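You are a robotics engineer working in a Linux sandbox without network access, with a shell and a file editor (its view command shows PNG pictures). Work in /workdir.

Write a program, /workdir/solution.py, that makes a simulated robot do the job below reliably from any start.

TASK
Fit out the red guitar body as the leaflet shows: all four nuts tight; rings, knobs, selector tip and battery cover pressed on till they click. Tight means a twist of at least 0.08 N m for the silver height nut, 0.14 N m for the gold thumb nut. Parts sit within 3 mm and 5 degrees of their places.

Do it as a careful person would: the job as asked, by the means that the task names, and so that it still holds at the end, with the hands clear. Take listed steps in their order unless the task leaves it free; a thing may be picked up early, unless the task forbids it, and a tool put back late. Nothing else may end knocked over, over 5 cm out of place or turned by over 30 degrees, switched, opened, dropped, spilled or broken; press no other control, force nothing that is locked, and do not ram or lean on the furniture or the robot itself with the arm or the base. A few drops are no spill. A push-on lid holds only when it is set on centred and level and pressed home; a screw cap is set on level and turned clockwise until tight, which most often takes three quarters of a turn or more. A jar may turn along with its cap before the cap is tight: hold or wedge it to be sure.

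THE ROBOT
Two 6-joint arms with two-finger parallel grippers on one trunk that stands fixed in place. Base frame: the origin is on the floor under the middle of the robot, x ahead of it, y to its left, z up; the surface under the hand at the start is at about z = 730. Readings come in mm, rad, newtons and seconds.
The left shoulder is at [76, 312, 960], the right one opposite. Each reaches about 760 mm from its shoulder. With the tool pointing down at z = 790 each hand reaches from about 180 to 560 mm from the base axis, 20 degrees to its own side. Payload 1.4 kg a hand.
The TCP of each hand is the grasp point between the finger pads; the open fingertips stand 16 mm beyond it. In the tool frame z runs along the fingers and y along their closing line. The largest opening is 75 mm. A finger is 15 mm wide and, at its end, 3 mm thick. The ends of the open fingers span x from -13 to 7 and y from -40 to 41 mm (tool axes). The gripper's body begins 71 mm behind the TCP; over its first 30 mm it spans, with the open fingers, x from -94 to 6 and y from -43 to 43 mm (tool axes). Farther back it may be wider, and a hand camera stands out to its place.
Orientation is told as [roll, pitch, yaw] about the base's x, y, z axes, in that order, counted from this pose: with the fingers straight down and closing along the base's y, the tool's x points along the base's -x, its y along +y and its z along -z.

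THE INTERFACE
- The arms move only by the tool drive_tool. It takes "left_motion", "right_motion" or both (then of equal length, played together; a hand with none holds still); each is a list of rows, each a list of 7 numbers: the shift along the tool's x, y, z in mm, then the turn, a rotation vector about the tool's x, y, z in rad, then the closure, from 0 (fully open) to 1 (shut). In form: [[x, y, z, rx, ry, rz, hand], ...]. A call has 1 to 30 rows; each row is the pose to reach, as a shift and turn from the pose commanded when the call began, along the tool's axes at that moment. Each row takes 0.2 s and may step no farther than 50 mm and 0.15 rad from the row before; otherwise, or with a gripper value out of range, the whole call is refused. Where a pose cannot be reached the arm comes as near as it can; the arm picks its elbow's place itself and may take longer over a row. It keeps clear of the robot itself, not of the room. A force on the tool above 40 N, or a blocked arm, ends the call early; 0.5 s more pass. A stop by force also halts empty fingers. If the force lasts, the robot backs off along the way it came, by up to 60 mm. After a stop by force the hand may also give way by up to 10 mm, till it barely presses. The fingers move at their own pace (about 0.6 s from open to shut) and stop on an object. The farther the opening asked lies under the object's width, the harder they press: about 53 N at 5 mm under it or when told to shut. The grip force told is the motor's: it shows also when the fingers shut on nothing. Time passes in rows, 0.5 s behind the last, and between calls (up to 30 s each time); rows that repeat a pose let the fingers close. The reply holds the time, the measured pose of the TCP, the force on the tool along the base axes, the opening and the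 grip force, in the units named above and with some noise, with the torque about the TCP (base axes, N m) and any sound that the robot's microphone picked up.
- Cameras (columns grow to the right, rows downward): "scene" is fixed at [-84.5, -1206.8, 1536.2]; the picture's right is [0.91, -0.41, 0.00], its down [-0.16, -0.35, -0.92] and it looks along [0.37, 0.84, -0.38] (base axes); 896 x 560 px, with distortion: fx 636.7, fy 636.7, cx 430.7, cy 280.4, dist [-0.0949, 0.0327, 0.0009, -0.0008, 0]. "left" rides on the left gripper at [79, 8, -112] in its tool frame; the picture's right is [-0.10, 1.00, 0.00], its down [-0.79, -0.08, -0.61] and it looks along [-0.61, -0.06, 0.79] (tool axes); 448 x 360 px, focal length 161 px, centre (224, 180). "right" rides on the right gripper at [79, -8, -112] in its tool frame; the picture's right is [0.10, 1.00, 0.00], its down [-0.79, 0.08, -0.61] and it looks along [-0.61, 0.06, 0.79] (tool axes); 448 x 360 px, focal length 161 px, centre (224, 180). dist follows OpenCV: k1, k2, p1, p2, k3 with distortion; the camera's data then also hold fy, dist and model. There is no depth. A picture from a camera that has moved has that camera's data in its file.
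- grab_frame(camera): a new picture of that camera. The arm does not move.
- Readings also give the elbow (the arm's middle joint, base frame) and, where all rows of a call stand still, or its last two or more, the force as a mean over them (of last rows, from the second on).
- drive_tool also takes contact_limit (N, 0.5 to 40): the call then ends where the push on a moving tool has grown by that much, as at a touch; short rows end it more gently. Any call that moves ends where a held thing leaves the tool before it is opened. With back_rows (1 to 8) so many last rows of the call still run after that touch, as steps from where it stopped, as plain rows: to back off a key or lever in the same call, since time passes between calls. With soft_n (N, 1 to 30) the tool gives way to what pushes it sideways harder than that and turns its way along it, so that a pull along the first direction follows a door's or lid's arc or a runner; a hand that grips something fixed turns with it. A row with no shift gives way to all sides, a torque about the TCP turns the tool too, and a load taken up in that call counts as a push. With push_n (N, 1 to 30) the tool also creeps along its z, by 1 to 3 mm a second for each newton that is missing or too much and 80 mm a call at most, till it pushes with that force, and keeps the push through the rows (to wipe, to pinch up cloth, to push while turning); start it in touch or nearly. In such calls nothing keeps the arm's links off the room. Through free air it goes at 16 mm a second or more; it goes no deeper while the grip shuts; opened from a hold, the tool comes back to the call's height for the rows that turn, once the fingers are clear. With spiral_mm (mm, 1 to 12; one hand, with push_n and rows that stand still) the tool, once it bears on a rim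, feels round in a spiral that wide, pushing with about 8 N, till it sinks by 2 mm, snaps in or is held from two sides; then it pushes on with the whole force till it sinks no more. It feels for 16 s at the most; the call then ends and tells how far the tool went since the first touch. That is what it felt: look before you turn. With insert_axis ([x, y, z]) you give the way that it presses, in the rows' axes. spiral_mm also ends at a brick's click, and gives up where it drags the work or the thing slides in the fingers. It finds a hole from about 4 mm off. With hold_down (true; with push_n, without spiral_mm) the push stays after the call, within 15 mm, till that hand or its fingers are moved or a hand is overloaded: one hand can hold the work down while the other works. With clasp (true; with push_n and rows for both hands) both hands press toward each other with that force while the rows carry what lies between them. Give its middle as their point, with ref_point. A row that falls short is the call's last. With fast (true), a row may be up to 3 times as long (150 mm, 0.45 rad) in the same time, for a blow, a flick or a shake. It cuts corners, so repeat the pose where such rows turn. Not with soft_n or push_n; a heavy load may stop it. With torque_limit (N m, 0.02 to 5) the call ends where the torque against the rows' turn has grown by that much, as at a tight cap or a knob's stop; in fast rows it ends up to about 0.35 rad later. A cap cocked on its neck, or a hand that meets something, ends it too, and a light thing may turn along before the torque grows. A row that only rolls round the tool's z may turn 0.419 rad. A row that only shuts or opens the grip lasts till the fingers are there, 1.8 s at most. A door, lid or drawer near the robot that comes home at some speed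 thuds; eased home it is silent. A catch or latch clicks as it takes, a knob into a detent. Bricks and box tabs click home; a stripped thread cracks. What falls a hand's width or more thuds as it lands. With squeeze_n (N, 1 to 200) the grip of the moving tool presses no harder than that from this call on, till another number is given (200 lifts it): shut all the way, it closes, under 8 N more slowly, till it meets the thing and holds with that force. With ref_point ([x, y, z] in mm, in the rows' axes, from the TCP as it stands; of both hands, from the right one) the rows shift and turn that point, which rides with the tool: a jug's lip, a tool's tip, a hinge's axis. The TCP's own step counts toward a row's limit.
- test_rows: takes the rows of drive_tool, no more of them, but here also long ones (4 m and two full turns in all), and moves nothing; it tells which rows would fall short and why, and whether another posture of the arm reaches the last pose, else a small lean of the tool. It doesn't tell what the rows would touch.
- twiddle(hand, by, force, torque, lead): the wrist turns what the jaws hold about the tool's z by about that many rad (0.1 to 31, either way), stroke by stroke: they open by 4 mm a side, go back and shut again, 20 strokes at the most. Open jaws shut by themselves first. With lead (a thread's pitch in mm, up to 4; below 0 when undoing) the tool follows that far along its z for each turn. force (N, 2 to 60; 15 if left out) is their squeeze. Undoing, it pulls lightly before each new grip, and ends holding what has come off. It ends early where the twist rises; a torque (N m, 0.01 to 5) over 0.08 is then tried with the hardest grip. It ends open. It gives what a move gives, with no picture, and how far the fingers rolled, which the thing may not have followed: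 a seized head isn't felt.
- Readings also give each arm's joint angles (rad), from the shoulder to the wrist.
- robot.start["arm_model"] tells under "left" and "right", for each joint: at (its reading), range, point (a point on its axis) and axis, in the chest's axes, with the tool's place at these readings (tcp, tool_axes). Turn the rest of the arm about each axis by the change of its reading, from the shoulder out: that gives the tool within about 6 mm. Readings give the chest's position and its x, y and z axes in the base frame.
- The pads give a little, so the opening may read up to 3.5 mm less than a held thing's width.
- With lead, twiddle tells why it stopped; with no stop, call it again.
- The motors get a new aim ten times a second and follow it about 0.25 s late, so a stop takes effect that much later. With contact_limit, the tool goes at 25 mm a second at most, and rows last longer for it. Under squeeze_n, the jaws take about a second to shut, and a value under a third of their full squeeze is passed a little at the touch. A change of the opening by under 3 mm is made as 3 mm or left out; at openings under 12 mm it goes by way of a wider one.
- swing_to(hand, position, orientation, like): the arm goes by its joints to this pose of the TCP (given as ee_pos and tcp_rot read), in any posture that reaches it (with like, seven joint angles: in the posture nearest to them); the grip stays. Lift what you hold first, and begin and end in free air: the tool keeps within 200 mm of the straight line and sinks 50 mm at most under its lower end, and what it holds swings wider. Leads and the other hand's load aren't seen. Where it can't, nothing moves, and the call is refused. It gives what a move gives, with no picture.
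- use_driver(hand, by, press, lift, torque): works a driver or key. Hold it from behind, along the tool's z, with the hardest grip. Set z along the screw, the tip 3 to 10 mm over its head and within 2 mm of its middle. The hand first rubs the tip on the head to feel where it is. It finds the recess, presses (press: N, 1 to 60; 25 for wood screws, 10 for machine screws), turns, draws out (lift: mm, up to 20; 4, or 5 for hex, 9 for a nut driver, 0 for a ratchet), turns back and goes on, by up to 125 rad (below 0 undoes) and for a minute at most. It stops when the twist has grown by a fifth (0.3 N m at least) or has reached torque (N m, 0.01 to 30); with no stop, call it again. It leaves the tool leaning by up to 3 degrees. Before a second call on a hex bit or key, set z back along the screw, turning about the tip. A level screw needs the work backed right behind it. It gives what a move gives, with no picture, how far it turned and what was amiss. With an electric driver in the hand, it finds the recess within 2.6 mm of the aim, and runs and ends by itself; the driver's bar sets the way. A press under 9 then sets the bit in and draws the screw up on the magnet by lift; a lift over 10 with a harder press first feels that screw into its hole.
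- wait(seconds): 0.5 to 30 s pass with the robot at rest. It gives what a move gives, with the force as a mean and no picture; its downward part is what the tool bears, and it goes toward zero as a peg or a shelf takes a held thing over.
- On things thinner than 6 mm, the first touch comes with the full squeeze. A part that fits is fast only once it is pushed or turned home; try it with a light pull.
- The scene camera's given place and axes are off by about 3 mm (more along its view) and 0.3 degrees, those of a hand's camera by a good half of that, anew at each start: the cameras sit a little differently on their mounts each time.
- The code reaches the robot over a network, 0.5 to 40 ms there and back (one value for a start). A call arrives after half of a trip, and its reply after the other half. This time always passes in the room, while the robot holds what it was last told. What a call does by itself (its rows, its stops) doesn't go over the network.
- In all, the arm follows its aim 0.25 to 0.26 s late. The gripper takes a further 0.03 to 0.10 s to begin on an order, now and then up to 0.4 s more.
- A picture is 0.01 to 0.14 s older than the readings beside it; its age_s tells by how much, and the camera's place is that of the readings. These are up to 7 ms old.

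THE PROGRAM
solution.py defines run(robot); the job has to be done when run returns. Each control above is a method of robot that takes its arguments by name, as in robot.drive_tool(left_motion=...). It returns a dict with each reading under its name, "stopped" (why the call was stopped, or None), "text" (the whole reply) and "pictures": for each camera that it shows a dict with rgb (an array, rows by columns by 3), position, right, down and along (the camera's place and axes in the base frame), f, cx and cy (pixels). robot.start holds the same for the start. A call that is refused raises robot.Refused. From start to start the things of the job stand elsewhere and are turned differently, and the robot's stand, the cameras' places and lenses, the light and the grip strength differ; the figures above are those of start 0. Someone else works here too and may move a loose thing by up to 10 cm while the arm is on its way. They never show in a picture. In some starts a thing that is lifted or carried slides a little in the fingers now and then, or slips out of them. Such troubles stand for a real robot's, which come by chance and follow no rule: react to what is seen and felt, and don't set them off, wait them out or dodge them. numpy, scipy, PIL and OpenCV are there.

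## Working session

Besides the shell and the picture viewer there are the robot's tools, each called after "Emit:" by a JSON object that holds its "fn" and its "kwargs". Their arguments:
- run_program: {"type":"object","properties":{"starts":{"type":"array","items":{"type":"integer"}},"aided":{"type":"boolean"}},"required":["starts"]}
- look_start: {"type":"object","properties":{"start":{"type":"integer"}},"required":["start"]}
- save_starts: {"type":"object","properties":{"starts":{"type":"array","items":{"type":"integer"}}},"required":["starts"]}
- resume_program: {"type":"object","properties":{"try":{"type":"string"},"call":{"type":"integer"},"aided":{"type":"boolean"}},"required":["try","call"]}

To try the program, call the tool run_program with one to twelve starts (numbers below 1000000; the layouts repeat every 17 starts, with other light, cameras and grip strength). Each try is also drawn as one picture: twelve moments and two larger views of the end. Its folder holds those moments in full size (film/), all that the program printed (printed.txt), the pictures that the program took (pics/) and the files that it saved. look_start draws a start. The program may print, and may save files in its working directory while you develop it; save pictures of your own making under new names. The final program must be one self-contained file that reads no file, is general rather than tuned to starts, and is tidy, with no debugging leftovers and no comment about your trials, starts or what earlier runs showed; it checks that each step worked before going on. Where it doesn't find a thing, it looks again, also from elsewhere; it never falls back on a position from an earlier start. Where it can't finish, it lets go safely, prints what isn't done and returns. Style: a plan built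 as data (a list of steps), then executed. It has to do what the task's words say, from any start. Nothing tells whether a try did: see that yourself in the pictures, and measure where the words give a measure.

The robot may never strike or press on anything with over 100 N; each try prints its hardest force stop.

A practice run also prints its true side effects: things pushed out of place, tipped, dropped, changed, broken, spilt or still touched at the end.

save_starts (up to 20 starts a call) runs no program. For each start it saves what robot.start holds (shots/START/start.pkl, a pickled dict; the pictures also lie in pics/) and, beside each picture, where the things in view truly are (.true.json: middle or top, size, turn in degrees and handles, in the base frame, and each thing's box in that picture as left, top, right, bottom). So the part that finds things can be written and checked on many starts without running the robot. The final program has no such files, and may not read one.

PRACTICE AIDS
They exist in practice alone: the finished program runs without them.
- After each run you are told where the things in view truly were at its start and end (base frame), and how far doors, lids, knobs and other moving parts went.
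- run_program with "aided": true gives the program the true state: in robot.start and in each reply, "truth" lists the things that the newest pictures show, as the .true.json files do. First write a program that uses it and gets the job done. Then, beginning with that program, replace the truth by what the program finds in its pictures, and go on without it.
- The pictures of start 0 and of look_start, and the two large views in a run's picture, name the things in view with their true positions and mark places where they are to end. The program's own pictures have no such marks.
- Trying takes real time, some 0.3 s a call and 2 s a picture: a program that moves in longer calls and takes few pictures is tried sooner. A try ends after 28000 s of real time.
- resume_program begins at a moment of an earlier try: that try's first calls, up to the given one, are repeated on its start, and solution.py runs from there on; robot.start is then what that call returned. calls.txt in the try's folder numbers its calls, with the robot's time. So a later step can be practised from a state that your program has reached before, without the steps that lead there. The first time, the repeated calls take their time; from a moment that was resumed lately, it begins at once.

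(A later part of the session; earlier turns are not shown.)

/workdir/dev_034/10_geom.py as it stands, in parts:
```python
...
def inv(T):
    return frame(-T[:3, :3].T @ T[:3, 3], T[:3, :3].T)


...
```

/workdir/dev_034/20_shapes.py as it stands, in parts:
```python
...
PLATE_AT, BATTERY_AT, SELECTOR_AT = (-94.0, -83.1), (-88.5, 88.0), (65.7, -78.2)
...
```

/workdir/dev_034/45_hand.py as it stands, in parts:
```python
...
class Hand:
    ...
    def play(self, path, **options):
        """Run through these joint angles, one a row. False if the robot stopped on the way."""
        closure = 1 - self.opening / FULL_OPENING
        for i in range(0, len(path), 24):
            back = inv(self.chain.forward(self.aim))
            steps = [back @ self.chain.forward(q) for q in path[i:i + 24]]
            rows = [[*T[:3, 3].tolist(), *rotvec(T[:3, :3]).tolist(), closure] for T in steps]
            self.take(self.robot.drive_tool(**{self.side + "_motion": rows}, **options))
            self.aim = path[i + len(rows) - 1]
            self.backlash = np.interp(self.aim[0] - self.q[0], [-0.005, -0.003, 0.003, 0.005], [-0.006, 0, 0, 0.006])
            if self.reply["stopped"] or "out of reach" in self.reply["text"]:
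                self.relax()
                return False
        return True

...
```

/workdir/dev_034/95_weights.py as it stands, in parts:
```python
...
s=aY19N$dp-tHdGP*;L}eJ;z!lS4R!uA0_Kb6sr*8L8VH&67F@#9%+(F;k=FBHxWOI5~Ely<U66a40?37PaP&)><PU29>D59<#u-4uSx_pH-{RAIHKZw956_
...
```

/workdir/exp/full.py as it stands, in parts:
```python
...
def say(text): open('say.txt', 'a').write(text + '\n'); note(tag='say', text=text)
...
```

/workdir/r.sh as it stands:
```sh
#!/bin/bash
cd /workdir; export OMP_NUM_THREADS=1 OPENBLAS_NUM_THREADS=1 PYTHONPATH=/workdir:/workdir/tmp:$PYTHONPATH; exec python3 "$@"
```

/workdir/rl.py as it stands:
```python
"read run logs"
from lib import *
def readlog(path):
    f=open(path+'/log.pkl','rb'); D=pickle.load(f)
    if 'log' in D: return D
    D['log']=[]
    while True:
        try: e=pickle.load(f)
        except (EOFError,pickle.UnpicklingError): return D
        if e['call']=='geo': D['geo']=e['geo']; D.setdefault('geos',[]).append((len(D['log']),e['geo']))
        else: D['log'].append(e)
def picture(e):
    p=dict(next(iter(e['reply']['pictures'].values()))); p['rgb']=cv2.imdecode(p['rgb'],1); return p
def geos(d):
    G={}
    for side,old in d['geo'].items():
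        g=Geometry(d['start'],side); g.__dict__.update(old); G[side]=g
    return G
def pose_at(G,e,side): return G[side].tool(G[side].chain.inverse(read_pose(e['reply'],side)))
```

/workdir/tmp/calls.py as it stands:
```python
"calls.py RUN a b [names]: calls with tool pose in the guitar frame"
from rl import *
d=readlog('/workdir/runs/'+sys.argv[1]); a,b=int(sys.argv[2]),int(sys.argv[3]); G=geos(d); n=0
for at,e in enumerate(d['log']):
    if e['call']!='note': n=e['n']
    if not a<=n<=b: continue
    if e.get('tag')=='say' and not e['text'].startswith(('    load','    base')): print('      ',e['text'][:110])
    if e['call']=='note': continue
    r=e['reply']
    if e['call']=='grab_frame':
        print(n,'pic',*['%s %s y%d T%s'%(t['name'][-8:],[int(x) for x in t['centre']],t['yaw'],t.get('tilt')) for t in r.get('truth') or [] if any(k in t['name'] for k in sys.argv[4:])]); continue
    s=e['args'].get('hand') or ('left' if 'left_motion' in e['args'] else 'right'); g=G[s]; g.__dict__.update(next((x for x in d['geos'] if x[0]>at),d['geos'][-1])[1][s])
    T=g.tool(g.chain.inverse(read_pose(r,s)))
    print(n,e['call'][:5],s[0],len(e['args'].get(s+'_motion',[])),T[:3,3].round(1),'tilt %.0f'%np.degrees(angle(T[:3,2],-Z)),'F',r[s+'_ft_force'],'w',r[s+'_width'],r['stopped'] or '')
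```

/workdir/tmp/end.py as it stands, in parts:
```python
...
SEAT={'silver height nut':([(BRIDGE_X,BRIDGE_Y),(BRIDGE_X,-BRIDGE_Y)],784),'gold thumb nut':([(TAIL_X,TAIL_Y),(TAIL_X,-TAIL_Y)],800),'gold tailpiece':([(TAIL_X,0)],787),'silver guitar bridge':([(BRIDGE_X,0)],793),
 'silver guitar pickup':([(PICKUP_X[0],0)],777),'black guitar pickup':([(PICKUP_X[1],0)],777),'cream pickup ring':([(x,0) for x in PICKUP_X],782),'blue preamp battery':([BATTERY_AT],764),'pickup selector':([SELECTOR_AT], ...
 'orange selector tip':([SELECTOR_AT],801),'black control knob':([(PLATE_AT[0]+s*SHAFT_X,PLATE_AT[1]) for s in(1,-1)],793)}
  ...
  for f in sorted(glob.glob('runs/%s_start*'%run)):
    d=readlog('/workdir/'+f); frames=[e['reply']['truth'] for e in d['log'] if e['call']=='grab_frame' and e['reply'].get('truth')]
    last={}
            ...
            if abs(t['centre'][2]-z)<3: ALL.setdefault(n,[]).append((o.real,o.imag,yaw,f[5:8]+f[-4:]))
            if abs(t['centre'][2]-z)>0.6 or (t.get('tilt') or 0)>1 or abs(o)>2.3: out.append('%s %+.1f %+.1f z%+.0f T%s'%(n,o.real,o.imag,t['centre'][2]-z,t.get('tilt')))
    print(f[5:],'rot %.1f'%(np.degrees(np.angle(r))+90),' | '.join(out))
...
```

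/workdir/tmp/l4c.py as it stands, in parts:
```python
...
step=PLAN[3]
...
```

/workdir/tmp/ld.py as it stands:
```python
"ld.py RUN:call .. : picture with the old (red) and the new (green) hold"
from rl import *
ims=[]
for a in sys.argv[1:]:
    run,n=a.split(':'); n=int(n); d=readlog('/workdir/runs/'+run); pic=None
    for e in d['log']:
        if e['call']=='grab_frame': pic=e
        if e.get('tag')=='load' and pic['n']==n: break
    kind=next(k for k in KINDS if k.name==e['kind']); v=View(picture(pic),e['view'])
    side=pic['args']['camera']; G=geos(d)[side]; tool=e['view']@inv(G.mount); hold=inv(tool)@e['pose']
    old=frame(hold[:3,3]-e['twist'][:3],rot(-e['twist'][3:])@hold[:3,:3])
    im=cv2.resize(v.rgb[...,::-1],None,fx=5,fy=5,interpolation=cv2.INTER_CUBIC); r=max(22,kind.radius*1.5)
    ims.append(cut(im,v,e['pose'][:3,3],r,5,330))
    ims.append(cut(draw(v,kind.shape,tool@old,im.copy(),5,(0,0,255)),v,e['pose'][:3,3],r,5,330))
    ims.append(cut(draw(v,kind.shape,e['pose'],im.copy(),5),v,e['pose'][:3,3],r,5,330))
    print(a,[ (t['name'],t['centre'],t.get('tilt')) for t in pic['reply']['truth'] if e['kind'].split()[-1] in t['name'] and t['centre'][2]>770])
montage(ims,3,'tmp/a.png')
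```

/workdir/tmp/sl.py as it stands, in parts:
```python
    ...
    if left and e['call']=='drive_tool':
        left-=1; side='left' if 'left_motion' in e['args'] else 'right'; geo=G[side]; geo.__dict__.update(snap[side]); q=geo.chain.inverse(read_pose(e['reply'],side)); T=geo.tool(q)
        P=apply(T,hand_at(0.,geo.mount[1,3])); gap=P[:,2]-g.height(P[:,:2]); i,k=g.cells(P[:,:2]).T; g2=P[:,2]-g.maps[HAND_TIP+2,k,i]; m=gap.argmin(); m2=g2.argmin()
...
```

```bash
cd /workdir && ./r.sh tmp/ld.py 034_start185:1397 034_start185:1403 034_start185:1430 034_start185:1604 | cut -c1-150; ./r.sh tmp/calls.py 034_start185 1388 1398 2>&1 | cut -c1-200 | head -14
```

```text
034_start185:1397 []
034_start185:1403 []
034_start185:1430 []
034_start185:1604 []
1388 drive l 15 [ 176.  -111.7   11.3] tilt 30 F [4.4, -7.0, -0.6] w 50.7 
1389 drive l 13 [ 178.2 -110.9   -3.9] tilt 30 F [-4.5, 4.9, -1.1] w 50.7 
1390 drive l 10 [ 180.5 -108.3    1.3] tilt 31 F [-1.2, 0.7, -0.3] w 50.7 
1391 drive l 17 [ 182.5 -108.9   21.5] tilt 31 F [3.6, -6.3, 1.0] w 50.7 
1392 drive l 16 [ 177.  -111.2   13.6] tilt 30 F [2.1, -4.1, -0.3] w 50.7 
1393 drive l 14 [ 176.9 -112.3   -8.8] tilt 30 F [2.7, -6.5, -0.2] w 50.7 
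1394 drive l 10 [ 176.2 -111.7   -8.4] tilt 30 F [-3.0, 4.0, -1.8] w 50.7 
         left tilt 30 final True opening 51 miss [-1.3 -0.9 -1.2]
1395 drive l 1 [ 179.  -110.    -2.4] tilt 30 F [-4.2, 6.0, -0.2] w 30.7 
         width 30.7 of 33.0
1396 drive l 7 [ 178.5 -109.4   36.8] tilt 31 F [-0.2, 0.1, -3.8] w 30.7 
1397 pic
         fitting at tilt 32 lift 0.0
1398 drive l 15 [-93.3  84.2  57. ] tilt 32 F [-3.5, 2.7, -0.1] w 30.7 
```

View /workdir/tmp/a.png

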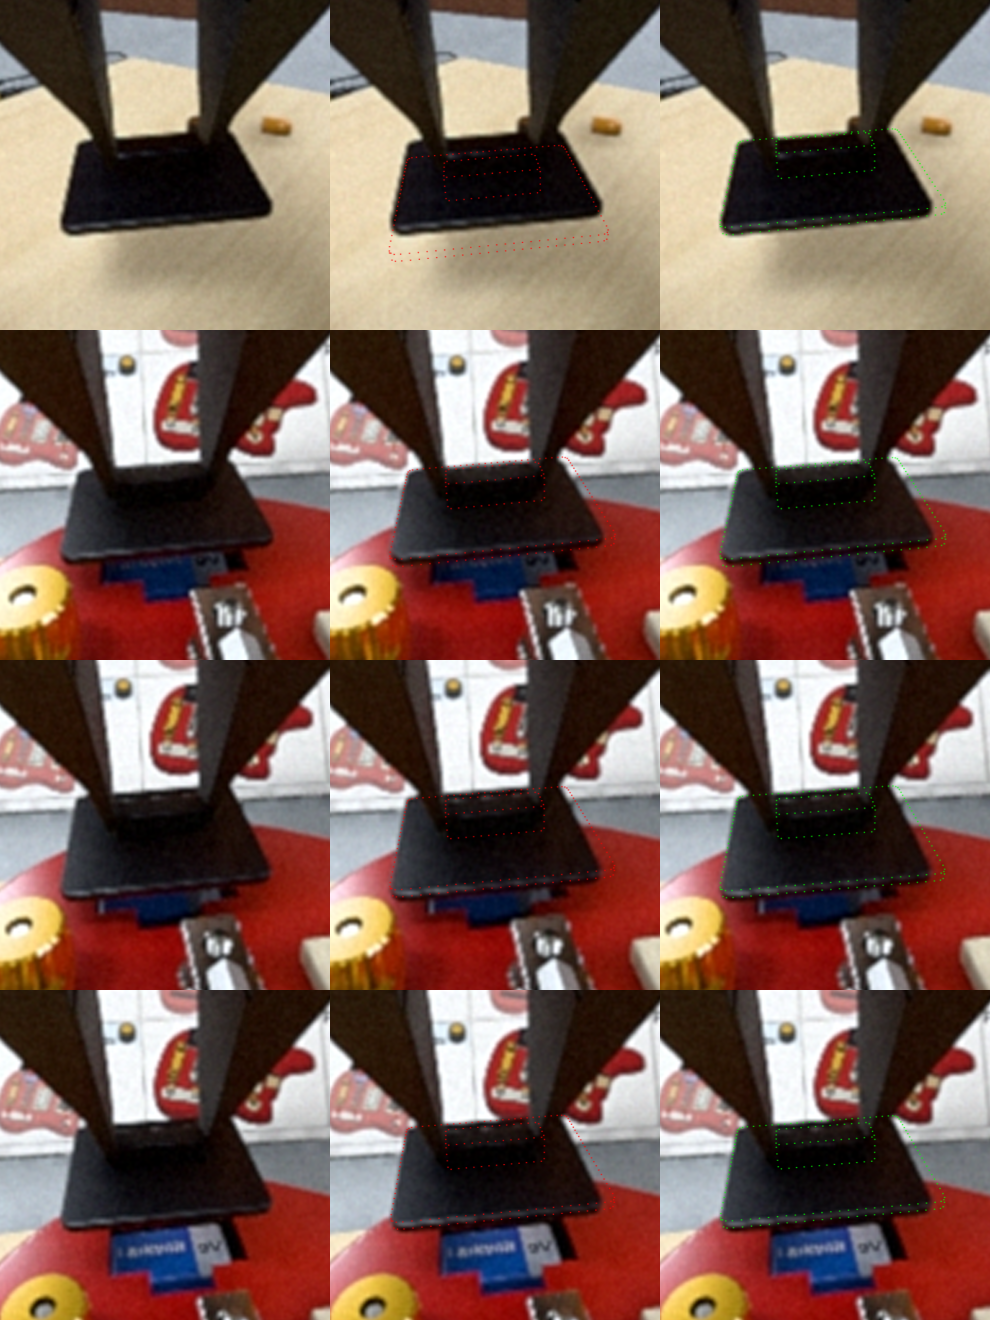

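```bash
cd /workdir && cat > tmp/q.py <<'EOF'
from rl import *
import glob,re
rows=[]
for f in sorted(glob.glob('runs/03[24]_start*')):
    d=readlog('/workdir/'+f); G=geos(d); last={}; step=''; L=d['log']
    for i,e in enumerate(L):
        if e.get('tag')=='say':
            t=e['text']
            if t[0]!=' ': step=t.split(' t ')[0]
            if t.startswith('  width'):
                ds=[x for x in L[max(0,i-14):i] if x['call']=='drive_tool'][-2:]
                side='left' if 'left_motion' in ds[1]['args'] else 'right'
                a,b=(pose_at(G,x,side) for x in ds)
                nxt=[x['text'] for x in L[i:i+14] if x.get('tag')=='say' and 'load' in x['text']]
                rows.append((f[5:],ds[1]['n'],step,(inv(a)@b)[:3,3],b[:3,3]-a[:3,3],nxt[0] if nxt else ''))
m=np.array([np.linalg.norm(r[3][::2]) for r in rows]); print(len(m),np.percentile(m,[50,75,90,95,99]).round(1))
for r in rows:
    if np.linalg.norm(r[3][::2])>2.5 or (r[5] and float(r[5].split('moved')[1].split()[0])>3): print(r[0],r[1],r[2],'tool',r[3].round(1),'world',r[4].round(1),re.sub(' +',' ',r[5])[:110])
EOF
./r.sh tmp/q.py | cut -c1-220 | head -60
```

```text
572 [0.1 0.2 0.4 0.6 1.5]Traceback (most recent call last):
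  File "/workdir/tmp/q.py", line 18, in <module>
    if np.linalg.norm(r[3][::2])>2.5 or (r[5] and float(r[5].split('moved')[1].split()[0])>3): print(r[0],r[1],r[2],'tool',r[3].round(1),'world',r[4].round(1),re.sub(' +',' ',r[5])[:110])
                                                        ~~~~~~~~~~~~~~~~~~~^^^
IndexError: list index out of range
```

```bash
cd /workdir && sed -i "s/and 'load' in x\['text'\]/and '  load ' in x['text']/" tmp/q.py && ./r.sh tmp/q.py | cut -c1-220 | head -60
```

```text
572 [0.1 0.2 0.4 0.6 1.5]
032_start160 1261 battery tool [0.  0.  0.1] world [-0.   0.  -0.1]  load 0.80 found 77/77 value 0.88 gain 0.41 moved 8.5 err [-0. -0.8 -0.3] trueT 3
032_start174 1755 ring tool [-2.7 -3.  -2.7] world [-0.4  3.4  3.5]  load 0.70 found 177/177 value 0.45 gain 0.01 moved 1.5 err [-1.3 -0.5 -0.2] trueT 14
034_start184 278 height nut tool [ 0.  -0.4 -0.1] world [ 0.4 -0.1  0.1]  load 0.59 found 26/26 value -0.04 gain 0.37 moved 5.3 err [-0.6 0.3 -0. ] trueT 180
034_start184 1092 battery tool [-0.   0.1 -0. ] world [-0.1  0.   0. ]  load 0.52 found 40/40 value -0.25 gain 0.60 moved 15.1 err [-1.9 2.7 3.2] trueT 45
034_start185 1395 battery cover tool [-5.8 -0.8 -3.6] world [2.9 1.7 6. ]  load 0.53 found 75/75 value 0.72 gain 0.81 moved 8.9 
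```

```bash
cd /workdir && cat > tmp/q.py <<'EOF'
from rl import *
import glob,re
for f in sorted(glob.glob('runs/034_start*')):
    d=readlog('/workdir/'+f); step=''; out=[]; ref={}
    for e in d['log']:
        if e.get('tag')=='say':
            t=e['text']
            if t[0]!=' ': step=t.split(' t ')[0]
            if step=='control plate' and t.startswith('  dab'): out.append(re.sub(' +',' ',t[t.index('now'):]))
        if e['call']=='grab_frame':
            ts=e['reply'].get('truth') or []
            p=[t for t in ts if t['name']=='silver control plate' and t['centre'][2]==780]; s=[t for t in ts if t['name']=='pickup selector' and t['centre'][2]==783]
            if p and s:
                o='%s %+.1f'%(step[:4],s[0]['centre'][1]-p[0]['centre'][1]+SELECTOR_AT[0]-PLATE_AT[0])
                if o not in out[-1:]: out.append(o)
    print(f[-3:],'; '.join(out))
EOF
./r.sh tmp/q.py | cut -c1-220 | head -60; grep -n "PLATE_AT\|SELECTOR_AT\|BATTERY_AT" dev/20_shapes.py | cut -c1-200
```

```text
170 now [3.1 0.2 5.5]; batt +0.7; sele +0.7; knob +1.7; knob +2.7
171 now [-0. 0.2 4.2]; cont -2.3; batt -2.3; sele -2.3; knob -2.3; knob -1.3
172 now [-0.8 1. 2.9]; cont -0.3; batt -0.3; sele -0.3; knob -1.3
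173 now [ 0.4 -1.3 2.8]; cont -1.3; batt -1.3; sele -1.3; knob -3.3; knob -0.3
175 now [3.1 0.4 2. ]; cont +0.7; batt +0.7; sele +0.7; knob -1.3; knob -0.3
176 now [ 1. -1.3 1.6]; cont -1.3; batt -1.3; sele -1.3; knob -1.3; knob +0.7
180 now [1. 0.2 5.1]; cont +1.7; batt +1.7; sele +1.7; knob +1.7; knob +2.7
182 now [ 0.1 -1.3 8.4]; cont -1.3; batt -1.3; sele -1.3; knob -2.3; knob +1.7
183 now [ 2.5 -0.3 6.2]; cont -1.3; batt -1.3; sele -1.3; knob -1.3; knob +0.7
184 now [ 0.9 -0.8 2.3]; cont +2.7; batt +2.7; sele +2.7; knob +2.7
185 now [ 0.5 -0.5 5.5]; cont +2.7; batt +2.7; sele +2.7; knob +1.7
186 now [-0.1 -0.8 3.9]; cont +1.7; batt +1.7; sele +1.7; knob +1.7
111:PLATE_AT, BATTERY_AT, SELECTOR_AT = (-94.0, -83.1), (-88.5, 88.0), (65.7, -78.2)
125:            "plate": pocket(rectangle(79.2, 21.7, *PLATE_AT), 17),
126:            "battery": pocket(np.vstack([half, -half]) + BATTERY_AT, 22.5,
127:                              rectangle(49.5, 27.4, *BATTERY_AT), rectangle(21.2, 48, *BATTERY_AT)),
128:            "selector": pocket(circle(9.5, *SELECTOR_AT, 16), 18)}
```

```bash
cd /workdir && f() { sed -n "$2,$3p" runs/034_start$1/say.txt | sed 's/  */ /g; s/\[ /[/g; s/strain.*//' | grep -v "press 14\|press 20" | cut -c1-150; echo ------; }; f 170 545 625
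```

```text
 base 0.80 [-90.9 -83.7 2.1]
 load 0.83 found 81/82 value 1.24 gain 0.01 moved 0.4 err [0.1 -7.8 -8.8] trueT 4
 base 0.75 [-90.3 -83.6 1.8]
 dab 0 aim [0. 0.] top 12.0 landed [1.2 -0.4 9. ] now [2.8 -1.8 4.1]
 press 26 z 37.7 F [-2.9, 1.9, 23.6] w 19.2 
 press 32 stopped stops so far: 1 | stopped in row 6 (right hand): the arm was blocked; the commanded pose is now the measured one
 load 0.81 found 79/79 value 1.24 gain 0.01 moved 0.1 err [0.4 -8.2 -9.6] trueT 5
 base 0.75 [-90.3 -83.6 1.7]
 dab 1 aim [-0.2 0. ] top 12.0 landed [2.1 -1. 3.6] now [2.1 -1. 3.6]
 press 26 z 37.6 F [-1.0, 3.7, 24.2] w 19.2 
 press 32 stopped stops so far: 2 | stopped in row 6 (right hand): the arm was blocked; the commanded pose is now the measured one
 load 0.80 found 78/79 value 1.25 gain 0.01 moved 0.1 err [-0.2 -8.3 -9.7] trueT 5
 base 0.78 [-90.4 -83.6 1.8]
 dab 2 aim [-0.2 0.2] top 12.0 landed [-0.4 0.6 13.1] now [2.7 -1.7 3.8]
 press 26 z 37.9 F [-2.1, 3.6, 23.8] w 19.2 
 press 32 stopped stops so far: 3 | stopped in row 5 (right hand): the arm was blocked; the commanded pose is now the measured one
 load 0.79 found 77/78 value 1.21 gain 0.01 moved 0.2 err [0.5 -8.7 -9.2] trueT 6
 base 0.76 [-90.4 -83.6 1.6]
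 dab 3 aim [-0.2 -0.5] top 12.0 landed [1.5 -0.6 5.6] now [1.5 -0.6 5.6]
 press 26 z 37.6 F [-4.8, 0.8, 23.0] w 19.2 
 press 32 stopped stops so far: 4 | stopped in row 6 (right hand): the arm was blocked; the commanded pose is now the measured one
 load 0.79 found 78/79 value 1.22 gain 0.01 moved 0.3 err [0.1 -8.6 -9.6] trueT 5
 base 0.75 [-90.4 -83.6 1.9]
 dab 4 aim [-0.5 -0.5] top 12.0 landed [0.6 -1.2 7.9] now [2.2 -2. 4.2]
 press 26 z 38.3 F [-4.7, -0.9, 23.2] w 19.2 
 press 32 stopped stops so far: 5 | stopped in row 6 (right hand): the arm was blocked; the commanded pose is now the measured one
 TROUBLE the knob did not go in | stops so far: 5 | stopped in row 6 (right hand): the arm was blocked; the commanded pose is now the measured one
 load 0.67 found 65/68 value 1.04 gain 0.08 moved 0.8 err [-0.3 -3.5 -7.9] trueT 4
 put at [-186. -144. -36.] tilt 25 slant 6 lift 0.0 miss [1.7 -0.8 -3.6]
 seen [1.51] [0.8] [-184.3 -142.2 -27.5] T0 err [-0.7 0.9 0.5] trueT 0
 plan 2.5 take 1.1 onward 1.3 stops 0
 seen [1.49, 1.05] [0.8, 0.75] [-184.2 -142.3 -27.5] T0 err [-0.5 0.8 0.5] trueT 0
 left tilt 0 final True opening 39 miss [-0.5 0.7 0.4]
 width 19.4 of 21.0
 wider 0.47 0.61 [5.6 4.8 -4.1]
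 load 0.73 found 71/71 value 0.57 gain -0.00 moved 0.3 err [-1.5 -1.3 -1.5] trueT 0
 fitting at tilt 0 lift 0.0
 load 0.78 found 69/72 value 0.73 gain -0.00 moved 0.4 err [-1. -7.8 -0.2] trueT 1
 base 0.72 [-91.8 -83.7 1.8]
 load 0.74 found 67/67 value 0.64 gain 0.00 moved 0.1 err [-1.1 -6.9 -0.4] trueT 1
 base 0.75 [-91.2 -83.9 1.8]
 dab 0 aim [0. 0.] top 12.0 landed [-0.3 -0. 6.6] now [-0.7 -0.4 0.8]
 heard: snap | stops so far: 5
 eased z 24.6 F [-2.8, 0.8, 1.7] w 19.4
end t 3155 call 1430 real 2341 cpu 246
------
```

```bash
cd /workdir && f() { sed -n "$2,$3p" runs/034_start$1/say.txt | sed 's/  */ /g; s/\[ /[/g; s/strain.*//' | grep -v "press 14\|press 20" | cut -c1-150; echo ------; }; f 170 505 547; cat dev/50_body.py; cat dev/40_arm.py
```

```text
 plan 4.8 take 1.1 onward 3.0 stops 0
 seen [0.45, 0.65] [0.76, 0.81] [222. -133.8 -26.5] T0 err [-0.3 -0.7 0.5] trueT 0
 right tilt 0 final True opening 30 miss [-0.7 0.6 0.9]
 width 10.8 of 12.0
 load 0.88 found 18/18 value 0.55 gain 0.03 moved 0.7 err [-0.5 -0.7 -0.3] trueT 0
 fitting at tilt 0 lift 0.0
 load 0.84 found 18/13 value 0.51 gain 0.07 moved 0.5 err [-0.9 1.3 -1.4] trueT 1
 base 0.76 [65.9 -77.3 5.4]
 load 0.81 found 17/12 value 0.47 gain 0.01 moved 0.3 err [-1.2 1. -0.7] trueT 0
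 base 0.76 [66.1 -77.4 5.3]
 dab 0 aim [0. 0.] top 11.5 landed [-0.3 -0.1 8. ] now [-1.7 -0.9 1.5]
 heard: snap
 eased z 33.3 F [-1.3, -0.4, 0.6] w 10.8
knob t 2828 call 1279 real 2051 cpu 218
 seen [1.44] [0.85] [286.7 121.6 -27.5] T0 err [0.4 0.7 0.5] trueT 0
 plan 8.7 take 2.1 onward 1.4 stops 63
 seen [1.17, 1.04] [0.85, 0.77] [285.9 120.7 -27.5] T0 err [-0.4 -0.2 0.5] trueT 0
 right tilt 23 final True opening 39 miss [-0.2 1.3 1.3]
 width 19.8 of 21.0
 load 0.77 found 80/79 value 1.19 gain -0.10 moved 1.3 err [-1. -0.6 0.7] trueT 0
 fitting at tilt 23 lift 0.0
 load 0.72 found 76/75 value 1.01 gain 0.20 moved 0.3 err [-1.2 -5.5 1.5] trueT 1
 base 0.81 [-91.8 -83.7 2.2]
 load 0.64 found 67/79 value 1.00 gain 0.39 moved 0.2 err [-2.3 -4.6 1.4] trueT 1
 base 0.79 [-92.1 -83.6 2.2]
 dab 0 aim [0. 0.] top 12.0 landed [-1.1 1. 13.1] now [-1.3 -0.9 5. ]
 heard: snap
 eased z 26.8 F [-2.2, -5.2, 0.3] w 19.8
knob t 2891 call 1305 real 2143 cpu 232
 seen [1.5] [0.81] [199.5 25.3 -27.5] T0 err [0.1 0.4 0.5] trueT 0
 plan 7.6 take 1.5 onward 1.3 stops 0
 seen [1.29, 1.04] [0.81, 0.77] [200.7 25.2 -27.5] T0 err [1.4 0.3 0.5] trueT 0
 right tilt 22 final True opening 39 miss [0.1 -0.9 -0. ]
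 width 19.2 of 21.0
 load 0.74 found 75/76 value 1.17 gain -0.01 moved 0.4 err [1.3 -0.4 -0.1] trueT 0
 fitting at tilt 23 lift 0.0
 load 0.81 found 79/79 value 1.38 gain 0.36 moved 8.2 err [-0.4 -8.4 -7.7] trueT 0
 base 0.80 [-90.9 -83.7 2.1]
 load 0.83 found 81/82 value 1.24 gain 0.01 moved 0.4 err [0.1 -7.8 -8.8] trueT 4
 base 0.75 [-90.3 -83.6 1.8]
------


# ---------------------------------------------------------------- finding the guitar body


def spot_body(view):
    """The pose of the red body's outline in a picture, in the frame of the camera's pose."""
    cell, half = 4.0, 52
    rgb = view.pixels
    red = np.where((rgb[..., 0] > 1.7 * rgb[..., 1:].max(2)) & (rgb[..., 0] > 45), 1, -1).astype(np.float32)
    xs, ys = np.meshgrid(np.arange(50, 1000, cell), np.arange(-550, 550, cell))
    ground = np.stack([xs, ys, np.full_like(xs, BODY_Z)], -1)
    plan = sample(red, view.project(ground)[0]) * view.shows(ground.reshape(-1, 3)).reshape(xs.shape)
    best = (0, None)
    for yaw in np.arange(72) * np.pi / 36:
        outline = (OUTLINE @ rot(yaw * Z)[:2, :2].T / cell + half).round().astype(np.int32)
        stencil = cv2.polylines(np.zeros((2 * half + 1,) * 2, np.float32), [outline], True, -1, 9)
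        match = cv2.matchTemplate(plan.astype(np.float32), cv2.fillPoly(stencil, [outline], 1), cv2.TM_CCORR)
        _, score, _, (i, j) = cv2.minMaxLoc(match)
        if score / np.abs(stencil).sum() > best[0]:
            best = (score / np.abs(stencil).sum(), frame(ground[j + half, i + half], rot(yaw * Z)))
    return best[1] if best[0] > 0.3 else None


def learn_from(hand, view, marks, screens=FIXTURES, on_body=False):
    """Fit the board's marks or the body's to a picture, and let the arm learn from it.

    Gives the marks' pose, or None if they were not made out.
    """
    geometry = hand.geometry
    expected = geometry.marks(on_body)

    def fitted(stride, reaches, n=1):
        cov = geometry.doubt(hand.q, hand.lag, on_body=on_body) + spread([stride, stride, 0], [0, 0, stride / 300])
        steps = set(stride * np.arange(-n, n + 1))
        shifts = itertools.product(steps, steps, {-stride, 0, stride})
        starts = [frame([x, y, 0], rot(turn / 170 * Z)) @ expected for x, y, turn in shifts]
        return max((fit([view], marks, T, cov, reaches, expected, screens) for T in starts), key=lambda r: r.found)

    result = fitted(0 if geometry.lessons else 12, (8, 6, 4, 3, 2) if geometry.lessons < 10 else (5, 3, 2))
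    if geometry.lessons and result.score < 0.5 and result.amount > 60:
        wider = fitted(7, (5, 3, 2), 2)
        say(f"    wider {result.score:.2f} {wider.score:.2f} {wider.pose[:3, 3]}")
        if wider.score > result.score + 0.2:
            result = wider
            geometry.loosen(4, 2)
    note(tag="marks", score=result.score, amount=result.amount, pose=inv(expected) @ result.pose, play=on_body)
    if result.score < 0.5 or result.amount < (20 if geometry.lessons else 90):
        return None
    geometry.learn(hand.q, hand.lag, view.pose, result, on_body)
    change = hand.pose @ inv(view.tool)
    view.move(change)
    return change @ result.pose


def find_body(hand, marks):
    """Look for the body from one place after another, until its pockets are made out."""
    geometry = hand.geometry
    for x, y, distance in ((510, 0, 330), (510, 0, 260), (500, 150, 330), (500, -150, 330), (400, 0, 380), (620, 0, 380)):
        geometry.reset(frame([0, 0, BODY_Z]))
        goal = hand.reachable_gaze(np.array([x, y, 0.0]), distance, 0.3)
        if goal is None:
            continue
        hand.travel(goal, 4)
        view = hand.look()
        view.move(geometry.body)
        body = spot_body(view)
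        if body is not None:
            geometry.reset(body)
            hand.travel(hand.reachable_gaze(np.array([-20.0, 0, 0]), 240, 0.3), 4)
            if learn_from(hand, hand.look(), marks) is not None:
                return
    raise Trouble("the guitar body was not found")

# ---------------------------------------------------------------- the arms

JOINTS = [0, 1, 3, 4, 5, 6]  # the readings of the six real joints
STIFFNESS = np.array([80, 80, 80, 10, 10, 10.0])  # N m per rad
FRICTION = np.array([0.51, 0.97, 0.23, 0.12, 0.13, 0.13])  # N m in each joint without a load
LOAD_FRICTION = np.array([0, 0.133, 0.197, 0.06, 0.21, 0])  # and the share of its load that adds to it
DROOP = np.array([0, 0.028, 0.07, 0, 0, 0])  # the share of its load that a motor does not make up for
FLEX = np.array([0, 0.06, 0.043, 0.083, 0.083, 0])  # how far a link bends for each rad that its joint trails
HAND_BALLS = np.array([[87, 0, -116, 34], [-40, 0, -62, 86], [-15, 0, -7, 52], [-53, 0, -163, 44.0]])  # middle, radius
TRUNK_CORNER = (154.0, 846.0)  # x and z of the edge of the block that the arms stand on


def read_pose(reply, side):
    roll, pitch, yaw = reply[side + "_tcp_rot"]
    return frame(reply[side + "_ee_pos"], rot(yaw * Z) @ rot(pitch * Y) @ rot(roll * X) @ DOWN)


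class Chain:
    """The kinematics of one arm: a turning shoulder, three joints in one plane, and a wrist."""

    def __init__(self, start, side):
        model = start["arm_model"][side]
        self.low, self.high = np.array(model["range"])[JOINTS].T
        self.points = np.array(model["point"])[JOINTS] + start["chest position"]
        self.axes = unit(np.array(model["axis"])[JOINTS])
        self.tool = frame(np.add(model["tcp"], start["chest position"]), np.array(model["tool_axes"]).T)
        self.tool, axes, self.points = self.links(-np.array(model["at"])[JOINTS])
        self.axes, self.tool[:3, :3] = axes.round(), self.tool[:3, :3].round()
        self.mirror, self.shoulder = -self.axes[0, 2], self.points[0]
        self.points[:, 1] = self.shoulder[1]
        self.points[4] = self.points[5] = self.points[3] + Z * (self.points[4, 2] - self.points[3, 2])
        self.wrist = apply(inv(self.tool), self.points[4]) * [1, 0, 1]
        self.tool[:3, 3] = self.points[4] - self.tool[:3, :3] @ self.wrist

    def links(self, q):
        """The tool's pose, and each joint's axis and place."""
        R, t, axes, points = np.eye(3), np.zeros(3), [], []
        for axis, point, turn in zip(self.axes, self.points, q):
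            axes.append(R @ axis)
            points.append(R @ point + t)
            R = R @ rot(axis * turn)
            t = points[-1] - R @ point
        return frame(t, R) @ self.tool, np.array(axes), np.array(points)

    def forward(self, q):
        return self.links(q)[0]

    def jacobian(self, q, origin=None):
        T, axes, points = self.links(q)
        return np.vstack([cross(axes, (T[:3, 3] if origin is None else origin) - points).T, axes.T])

    def inverse(self, T):
        """The joint angles for one pose or many; NaN where it is too far or too near."""
        offset, upper, fore, hand = np.diff(self.points[:5], axis=0)
        wrist = T[..., :3, :3] @ self.wrist + T[..., :3, 3] - self.shoulder
        azimuth = np.arctan2(wrist[..., 1], wrist[..., 0])
        c, s = np.cos(azimuth)[..., None], np.sin(azimuth)[..., None]
        out, side, up = c * T[..., 0, :3] + s * T[..., 1, :3], c * T[..., 1, :3] - s * T[..., 0, :3], T[..., 2, :3]
        pitch = np.arctan2(out[..., 2], up[..., 2]) % (2 * np.pi)
        swing = np.arccos(np.clip(-self.mirror * side[..., 2], -1, 1))
        u = np.cos(pitch)[..., None] * out - np.sin(pitch)[..., None] * up
        roll = self.mirror * np.arctan2(u[..., 1], u[..., 0])
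        r = np.hypot(wrist[..., 0], wrist[..., 1]) - offset[0] - hand[2] * np.sin(pitch)
        z = wrist[..., 2] - offset[2] - hand[2] * np.cos(pitch)
        a, b = np.linalg.norm(upper), np.linalg.norm(fore)
        cosine = (r * r + z * z - a * a - b * b) / (2 * a * b)
        bend = np.arccos(np.where(np.abs(cosine) <= 1, cosine, np.nan))
        lift = np.arctan2(r, z) - np.arctan2(b * np.sin(bend), a + b * np.cos(bend))
        elbow = bend - np.arctan2(fore[0], fore[2])
        return np.stack([-self.mirror * azimuth, lift, elbow, pitch - lift - elbow, swing, roll], -1)

    def room(self, q):
        """How far (rad) these angles stay from the joints' limits and from a straight elbow."""
        low = np.maximum(self.low, [-1.3, -9, 0.55, -9, 0.5, -9])
        high = np.minimum(self.high, [1.3, 9, 9, 9, 2.6, 9])
        return np.nan_to_num(np.minimum(q - low, high - q), nan=-1).min(-1)

    def clear(self, T):
        """How far the hand at each pose stays from the trunk, and its camera from the shoulder."""
        balls = HAND_BALLS[:, :3] @ np.swapaxes(T[..., :3, :3], -1, -2) + T[..., None, :3, 3]
        trunk = np.linalg.norm(np.maximum(balls[..., ::2] - TRUNK_CORNER, 0), axis=-1) - HAND_BALLS[:, 3]
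        return np.minimum(trunk.min(-1), np.linalg.norm(balls[..., 0, :2] - self.shoulder[:2], axis=-1) - 95)

    def friction(self, q):
        """How far each joint trails its command while it moves."""
        return (FRICTION + LOAD_FRICTION * np.abs(self.gravity(q))) / STIFFNESS

    def gravity(self, q):
        """Roughly the weight's torque (N m) about each joint."""
        T, axes, points = self.links(q)
        masses = [(1.3, points[2], 2), (1.0, points[3], 3), (0.9, apply(T, [-44, 0, -125]), 6)]
        return sum(-0.00981 * m * cross(axes, p - points)[:, 2] * (np.arange(6) < n) for m, p, n in masses)


def camera_pose(picture):
    axes = np.c_[picture["right"], picture["down"], picture["along"]]
    return frame(picture["position"], rot(rotvec(axes)))


class Geometry:
    """Where a hand and its camera truly are over the board, given what the motors read.

    The unknowns are the pose of the robot's base, each joint's offset and sag, the first joint's play, the tool's
    seat and the body's shift between its pegs. They are learnt from sightings of the body and the board.
    """

    SPREAD = np.r_[0.01, [0.03] * 2, [0.05] * 3, 0.002, 0.002, 0.008, 0.01, 0.1, [0.3] * 3, [0.002] * 3, 0.3, 0.3, 0.001]
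    USUAL = np.r_[np.zeros(6), 0.001, 0, 0.01, 0.02, -0.5, np.zeros(9)]
    BASE_SPREAD = np.array([30, 30, 3, 0.01, 0.01, 0.1])

    def __init__(self, start, side):
        self.chain = Chain(start, side)
        self.mount = inv(read_pose(start, side)) @ camera_pose(start["pictures"][side])
        self.mount[:3, 3] = 79, 7.7 * self.chain.mirror, -112.4
        self.reset(frame([0, 0, BODY_Z]))

    def reset(self, body):
        """Start anew from a rough pose of the body in the base frame."""
        self.body, self.errors, self.lessons = body, self.USUAL, 0
        self.cov = np.diag(np.r_[self.BASE_SPREAD, self.SPREAD] ** 2)
        self.loosen(0, 0)

    def loosen(self, board, body):
        """Sum up the sightings so far, and allow that the board, and the body on it, have since moved about so far."""
        self.cov[:6, :6] += spread([board, board, 0], [0, 0, board / 400])
        self.cov[-3:, -3:] += np.diag([body, body, body / 170]) ** 2
        self.prior, self.sightings = (self.body, self.errors, np.linalg.inv(self.cov)), []

    def basis(self, q, lag):
        return np.c_[np.eye(6), np.diag(self.chain.gravity(q))[:, 1:5], np.eye(6)[:, 0] * lag]

    def true_joints(self, q, lag):
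        return q - FLEX * lag + self.basis(q, lag) @ self.errors[:11]

    def seat(self):
        return frame(self.errors[11:14], rot(self.errors[14:17]))

    def marks(self, on_body):
        """The pose of the body's marks, or of the board's."""
        return frame([*self.errors[17:19], 0], rot(self.errors[19] * Z)) if on_body else np.eye(4)

    def tool(self, q, lag=0.0):
        return inv(self.body) @ self.chain.forward(self.true_joints(q, lag)) @ self.seat()

    def rough_joints(self, goals):
        """About the readings for each of these tool poses; NaN where the arm can't take it."""
        T = self.body @ goals
        return np.where(self.chain.clear(T)[..., None] > 8, self.chain.inverse(T) - self.errors[:6], np.nan)

    def joints(self, goal):
        """The readings at which the tool is truly at the goal."""
        q = self.chain.inverse(self.body @ goal @ inv(self.seat()))
        return q - self.basis(q - self.errors[:6], 0.0) @ self.errors[:11] if np.isfinite(q).all() else q

    def slope(self, q, lag, origin=np.zeros(3), on_body=False):
        """How the unknowns move a frame at this origin that rides with the hand, over the board or over the body."""
        basis, T = self.basis(q, lag), self.tool(q, lag)
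        back = np.kron(np.eye(2), self.body[:3, :3].T)
        joints = back @ self.chain.jacobian(self.true_joints(q, lag), apply(self.body, origin))
        seat = carry(T[:3, 3], origin) @ np.kron(np.eye(2), T[:3, :3])
        wobble = joints * [8e-4, 8e-4, 8e-4, 2e-3, 2e-3, 2e-3]
        away = -carry(np.zeros(3), origin)
        return np.c_[away @ back, joints @ basis, seat, away[:, [0, 1, 5]] * on_body], wobble @ wobble.T + spread(0.2, 5e-4)

    def doubt(self, q, lag, origin=np.zeros(3), on_body=False):
        """The covariance of where the hand's camera sees a frame at the origin."""
        J, noise = self.slope(q, lag, origin, on_body)
        return J @ self.cov @ J.T + noise

    def learn(self, q, lag, camera, result, on_body):
        """Take in a fit of marks to a picture that was taken to be from this camera pose."""
        weight = result.information @ np.linalg.inv(np.eye(6) + self.slope(q, lag)[1] @ result.information)
        self.sightings.append((q, lag, inv(camera) @ result.pose, weight, on_body))
        self.lessons += 1
        for _ in range(2):
            body, errors, A = self.prior
            b = A @ np.r_[twist_to(self.body, body), errors - self.errors]
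            for q, lag, seen, weight, on_body in self.sightings:
                miss = twist_to(self.marks(on_body), self.tool(q, lag) @ self.mount @ seen)
                J = self.slope(q, lag, on_body=on_body)[0]
                weight = weight / max(1, miss @ weight @ miss / 12) ** 0.5
                A, b = A + J.T @ weight @ J, b - J.T @ weight @ miss
            self.cov = np.linalg.inv(A)
            step = self.cov @ b
            self.body, self.errors = nudge(self.body, step[:6]), self.errors + step[6:]

    def fit_mount(self, pictures, width):
        """Find the camera's place on the hand from the outline of the open fingers."""
        pieces = [(shape.outline_only(), T) for shape, T in hand_pieces(width)[:2]]
        views = [View(picture, self.mount) for picture in pictures]
        result = fit(views, pieces, np.eye(4), spread(1.7, 0.002), (7, 5, 3, 2))
        if result.score > 0.5:
            self.mount = inv(result.pose) @ self.mount
```

```bash
cd /workdir && python3 - <<'EOF'
import glob,re
for f in sorted(glob.glob('runs/03[124]_start*/say.txt')):
    prev='';step=''
    for l in open(f):
        if l[0]!=' ': step=l.split(' t ')[0]; prev=''
        if l.startswith('    load'):
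            m=float(l.split('moved')[1].split()[0])
            e=re.sub(' +',' ',l[l.index('err'):].strip()) if 'err' in l else ''
            if m>3: print(f[5:17],step,'|',prev,'->',re.sub(' +',' ',l.strip()))
            prev=e
EOF
grep -c wider runs/034*/say.txt | tr '\n' ' '
```

```text
031_start140 thumb nut |  -> load 0.78 found 45/45 value 0.76 gain 0.93 moved 8.0 err [-4.5 1.2 0. ] trueT 1
031_start143 control plate | err [-6.8 -2.4 -5.2] trueT 2 -> load 0.42 found 57/72 value 0.55 gain 0.14 moved 3.2 err [-8.7 -2.1 -6.9] trueT 2
031_start146 control plate |  -> load 0.66 found 75/69 value 0.87 gain -0.01 moved 3.1 err [-1.4 2.2 0.6] trueT 12
031_start150 height nut |  -> load 0.70 found 32/32 value -0.21 gain 0.48 moved 6.4 err [ 0.1 0.2 -0.2] trueT 180
032_start153 silver pickup | err [ 0.7 0.1 -1.1] trueT 1 -> load 0.56 found 91/98 value 0.71 gain 0.07 moved 3.5 err [-1.9 -3. 1.9] trueT 2
032_start160 battery |  -> load 0.80 found 77/77 value 0.88 gain 0.41 moved 8.5 err [-0. -0.8 -0.3] trueT 3
032_start162 control plate | err [ 0.2 0.5 -1.3] trueT 13 -> load 0.80 found 91/91 value 0.91 gain 0.23 moved 9.2 err [-0.3 0.5 -1.4] trueT 21
034_start170 knob | err [ 1.3 -0.4 -0.1] trueT 0 -> load 0.81 found 79/79 value 1.38 gain 0.36 moved 8.2 err [-0.4 -8.4 -7.7] trueT 0
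034_start176 black pickup | err [-0.5 -0.3 -0. ] trueT 1 -> load 0.71 found 101/103 value 0.48 gain 0.04 moved 3.8 err [-0.5 -1.4 0.5] trueT 2
034_start184 height nut |  -> load 0.59 found 26/26 value -0.04 gain 0.37 moved 5.3 err [-0.6 0.3 -0. ] trueT 180
034_start184 battery |  -> load 0.52 found 40/40 value -0.25 gain 0.60 moved 15.1 err [-1.9 2.7 3.2] trueT 45
034_start185 control plate | err [-0.1 1.1 0.1] trueT 1 -> load 0.74 found 97/92 value 0.90 gain 0.02 moved 3.1 err [ 2. -0.2 0.4] trueT 0
034_start185 battery cover |  -> load 0.53 found 75/75 value 0.72 gain 0.81 moved 8.9
034_start185 battery cover |  -> load 0.49 found 69/74 value 0.44 gain 0.15 moved 4.5
runs/034_start170/say.txt:1 runs/034_start171/say.txt:0 runs/034_start172/say.txt:0 runs/034_start173/say.txt:0 runs/034_start175/say.txt:0 runs/034_start176/say.txt:0 runs/034_start180/say.txt:0 runs/034_start182/say.txt:0 runs/034_start183/say.txt:0 runs/034_start184/say.txt:0 runs/034_start185/say.txt:0 runs/034_start186/say.txt:0 
```

```bash
cd /workdir && cat > tmp/q.py <<'EOF'
from rl import *
import glob,re
for f in sorted(glob.glob('runs/034_start*')):
    d=readlog('/workdir/'+f); step=''; out=[]; last=None
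    for e in d['log']:
        if e.get('tag')=='say':
            t=e['text']
            if t[0]!=' ': step=t.split(' t ')[0]
        if e['call']=='grab_frame':
            ts=e['reply'].get('truth') or []
            b=[t for t in ts if 'board' in t['name']]
            if b:
                v=np.array([*b[0]['centre'][:2],b[0]['yaw']])
                if last is None or np.abs(v-last).max()>1.5: out.append('%d %s %s'%(e['n'],step[:6],v.astype(int).tolist())); last=v
    print(f[-3:],'; '.join(out))
EOF
./r.sh tmp/q.py | cut -c1-260 | head -60
```

```text
170 30  [496, -10, -90]
171 1271 ring [546, -60, -90]
172 50  [546, 40, -90]
173 
175 30  [496, -10, -90]
176 65  [496, -60, -90]
180 
182 
183 
184 30  [446, -60, -90]
185 
186 
```

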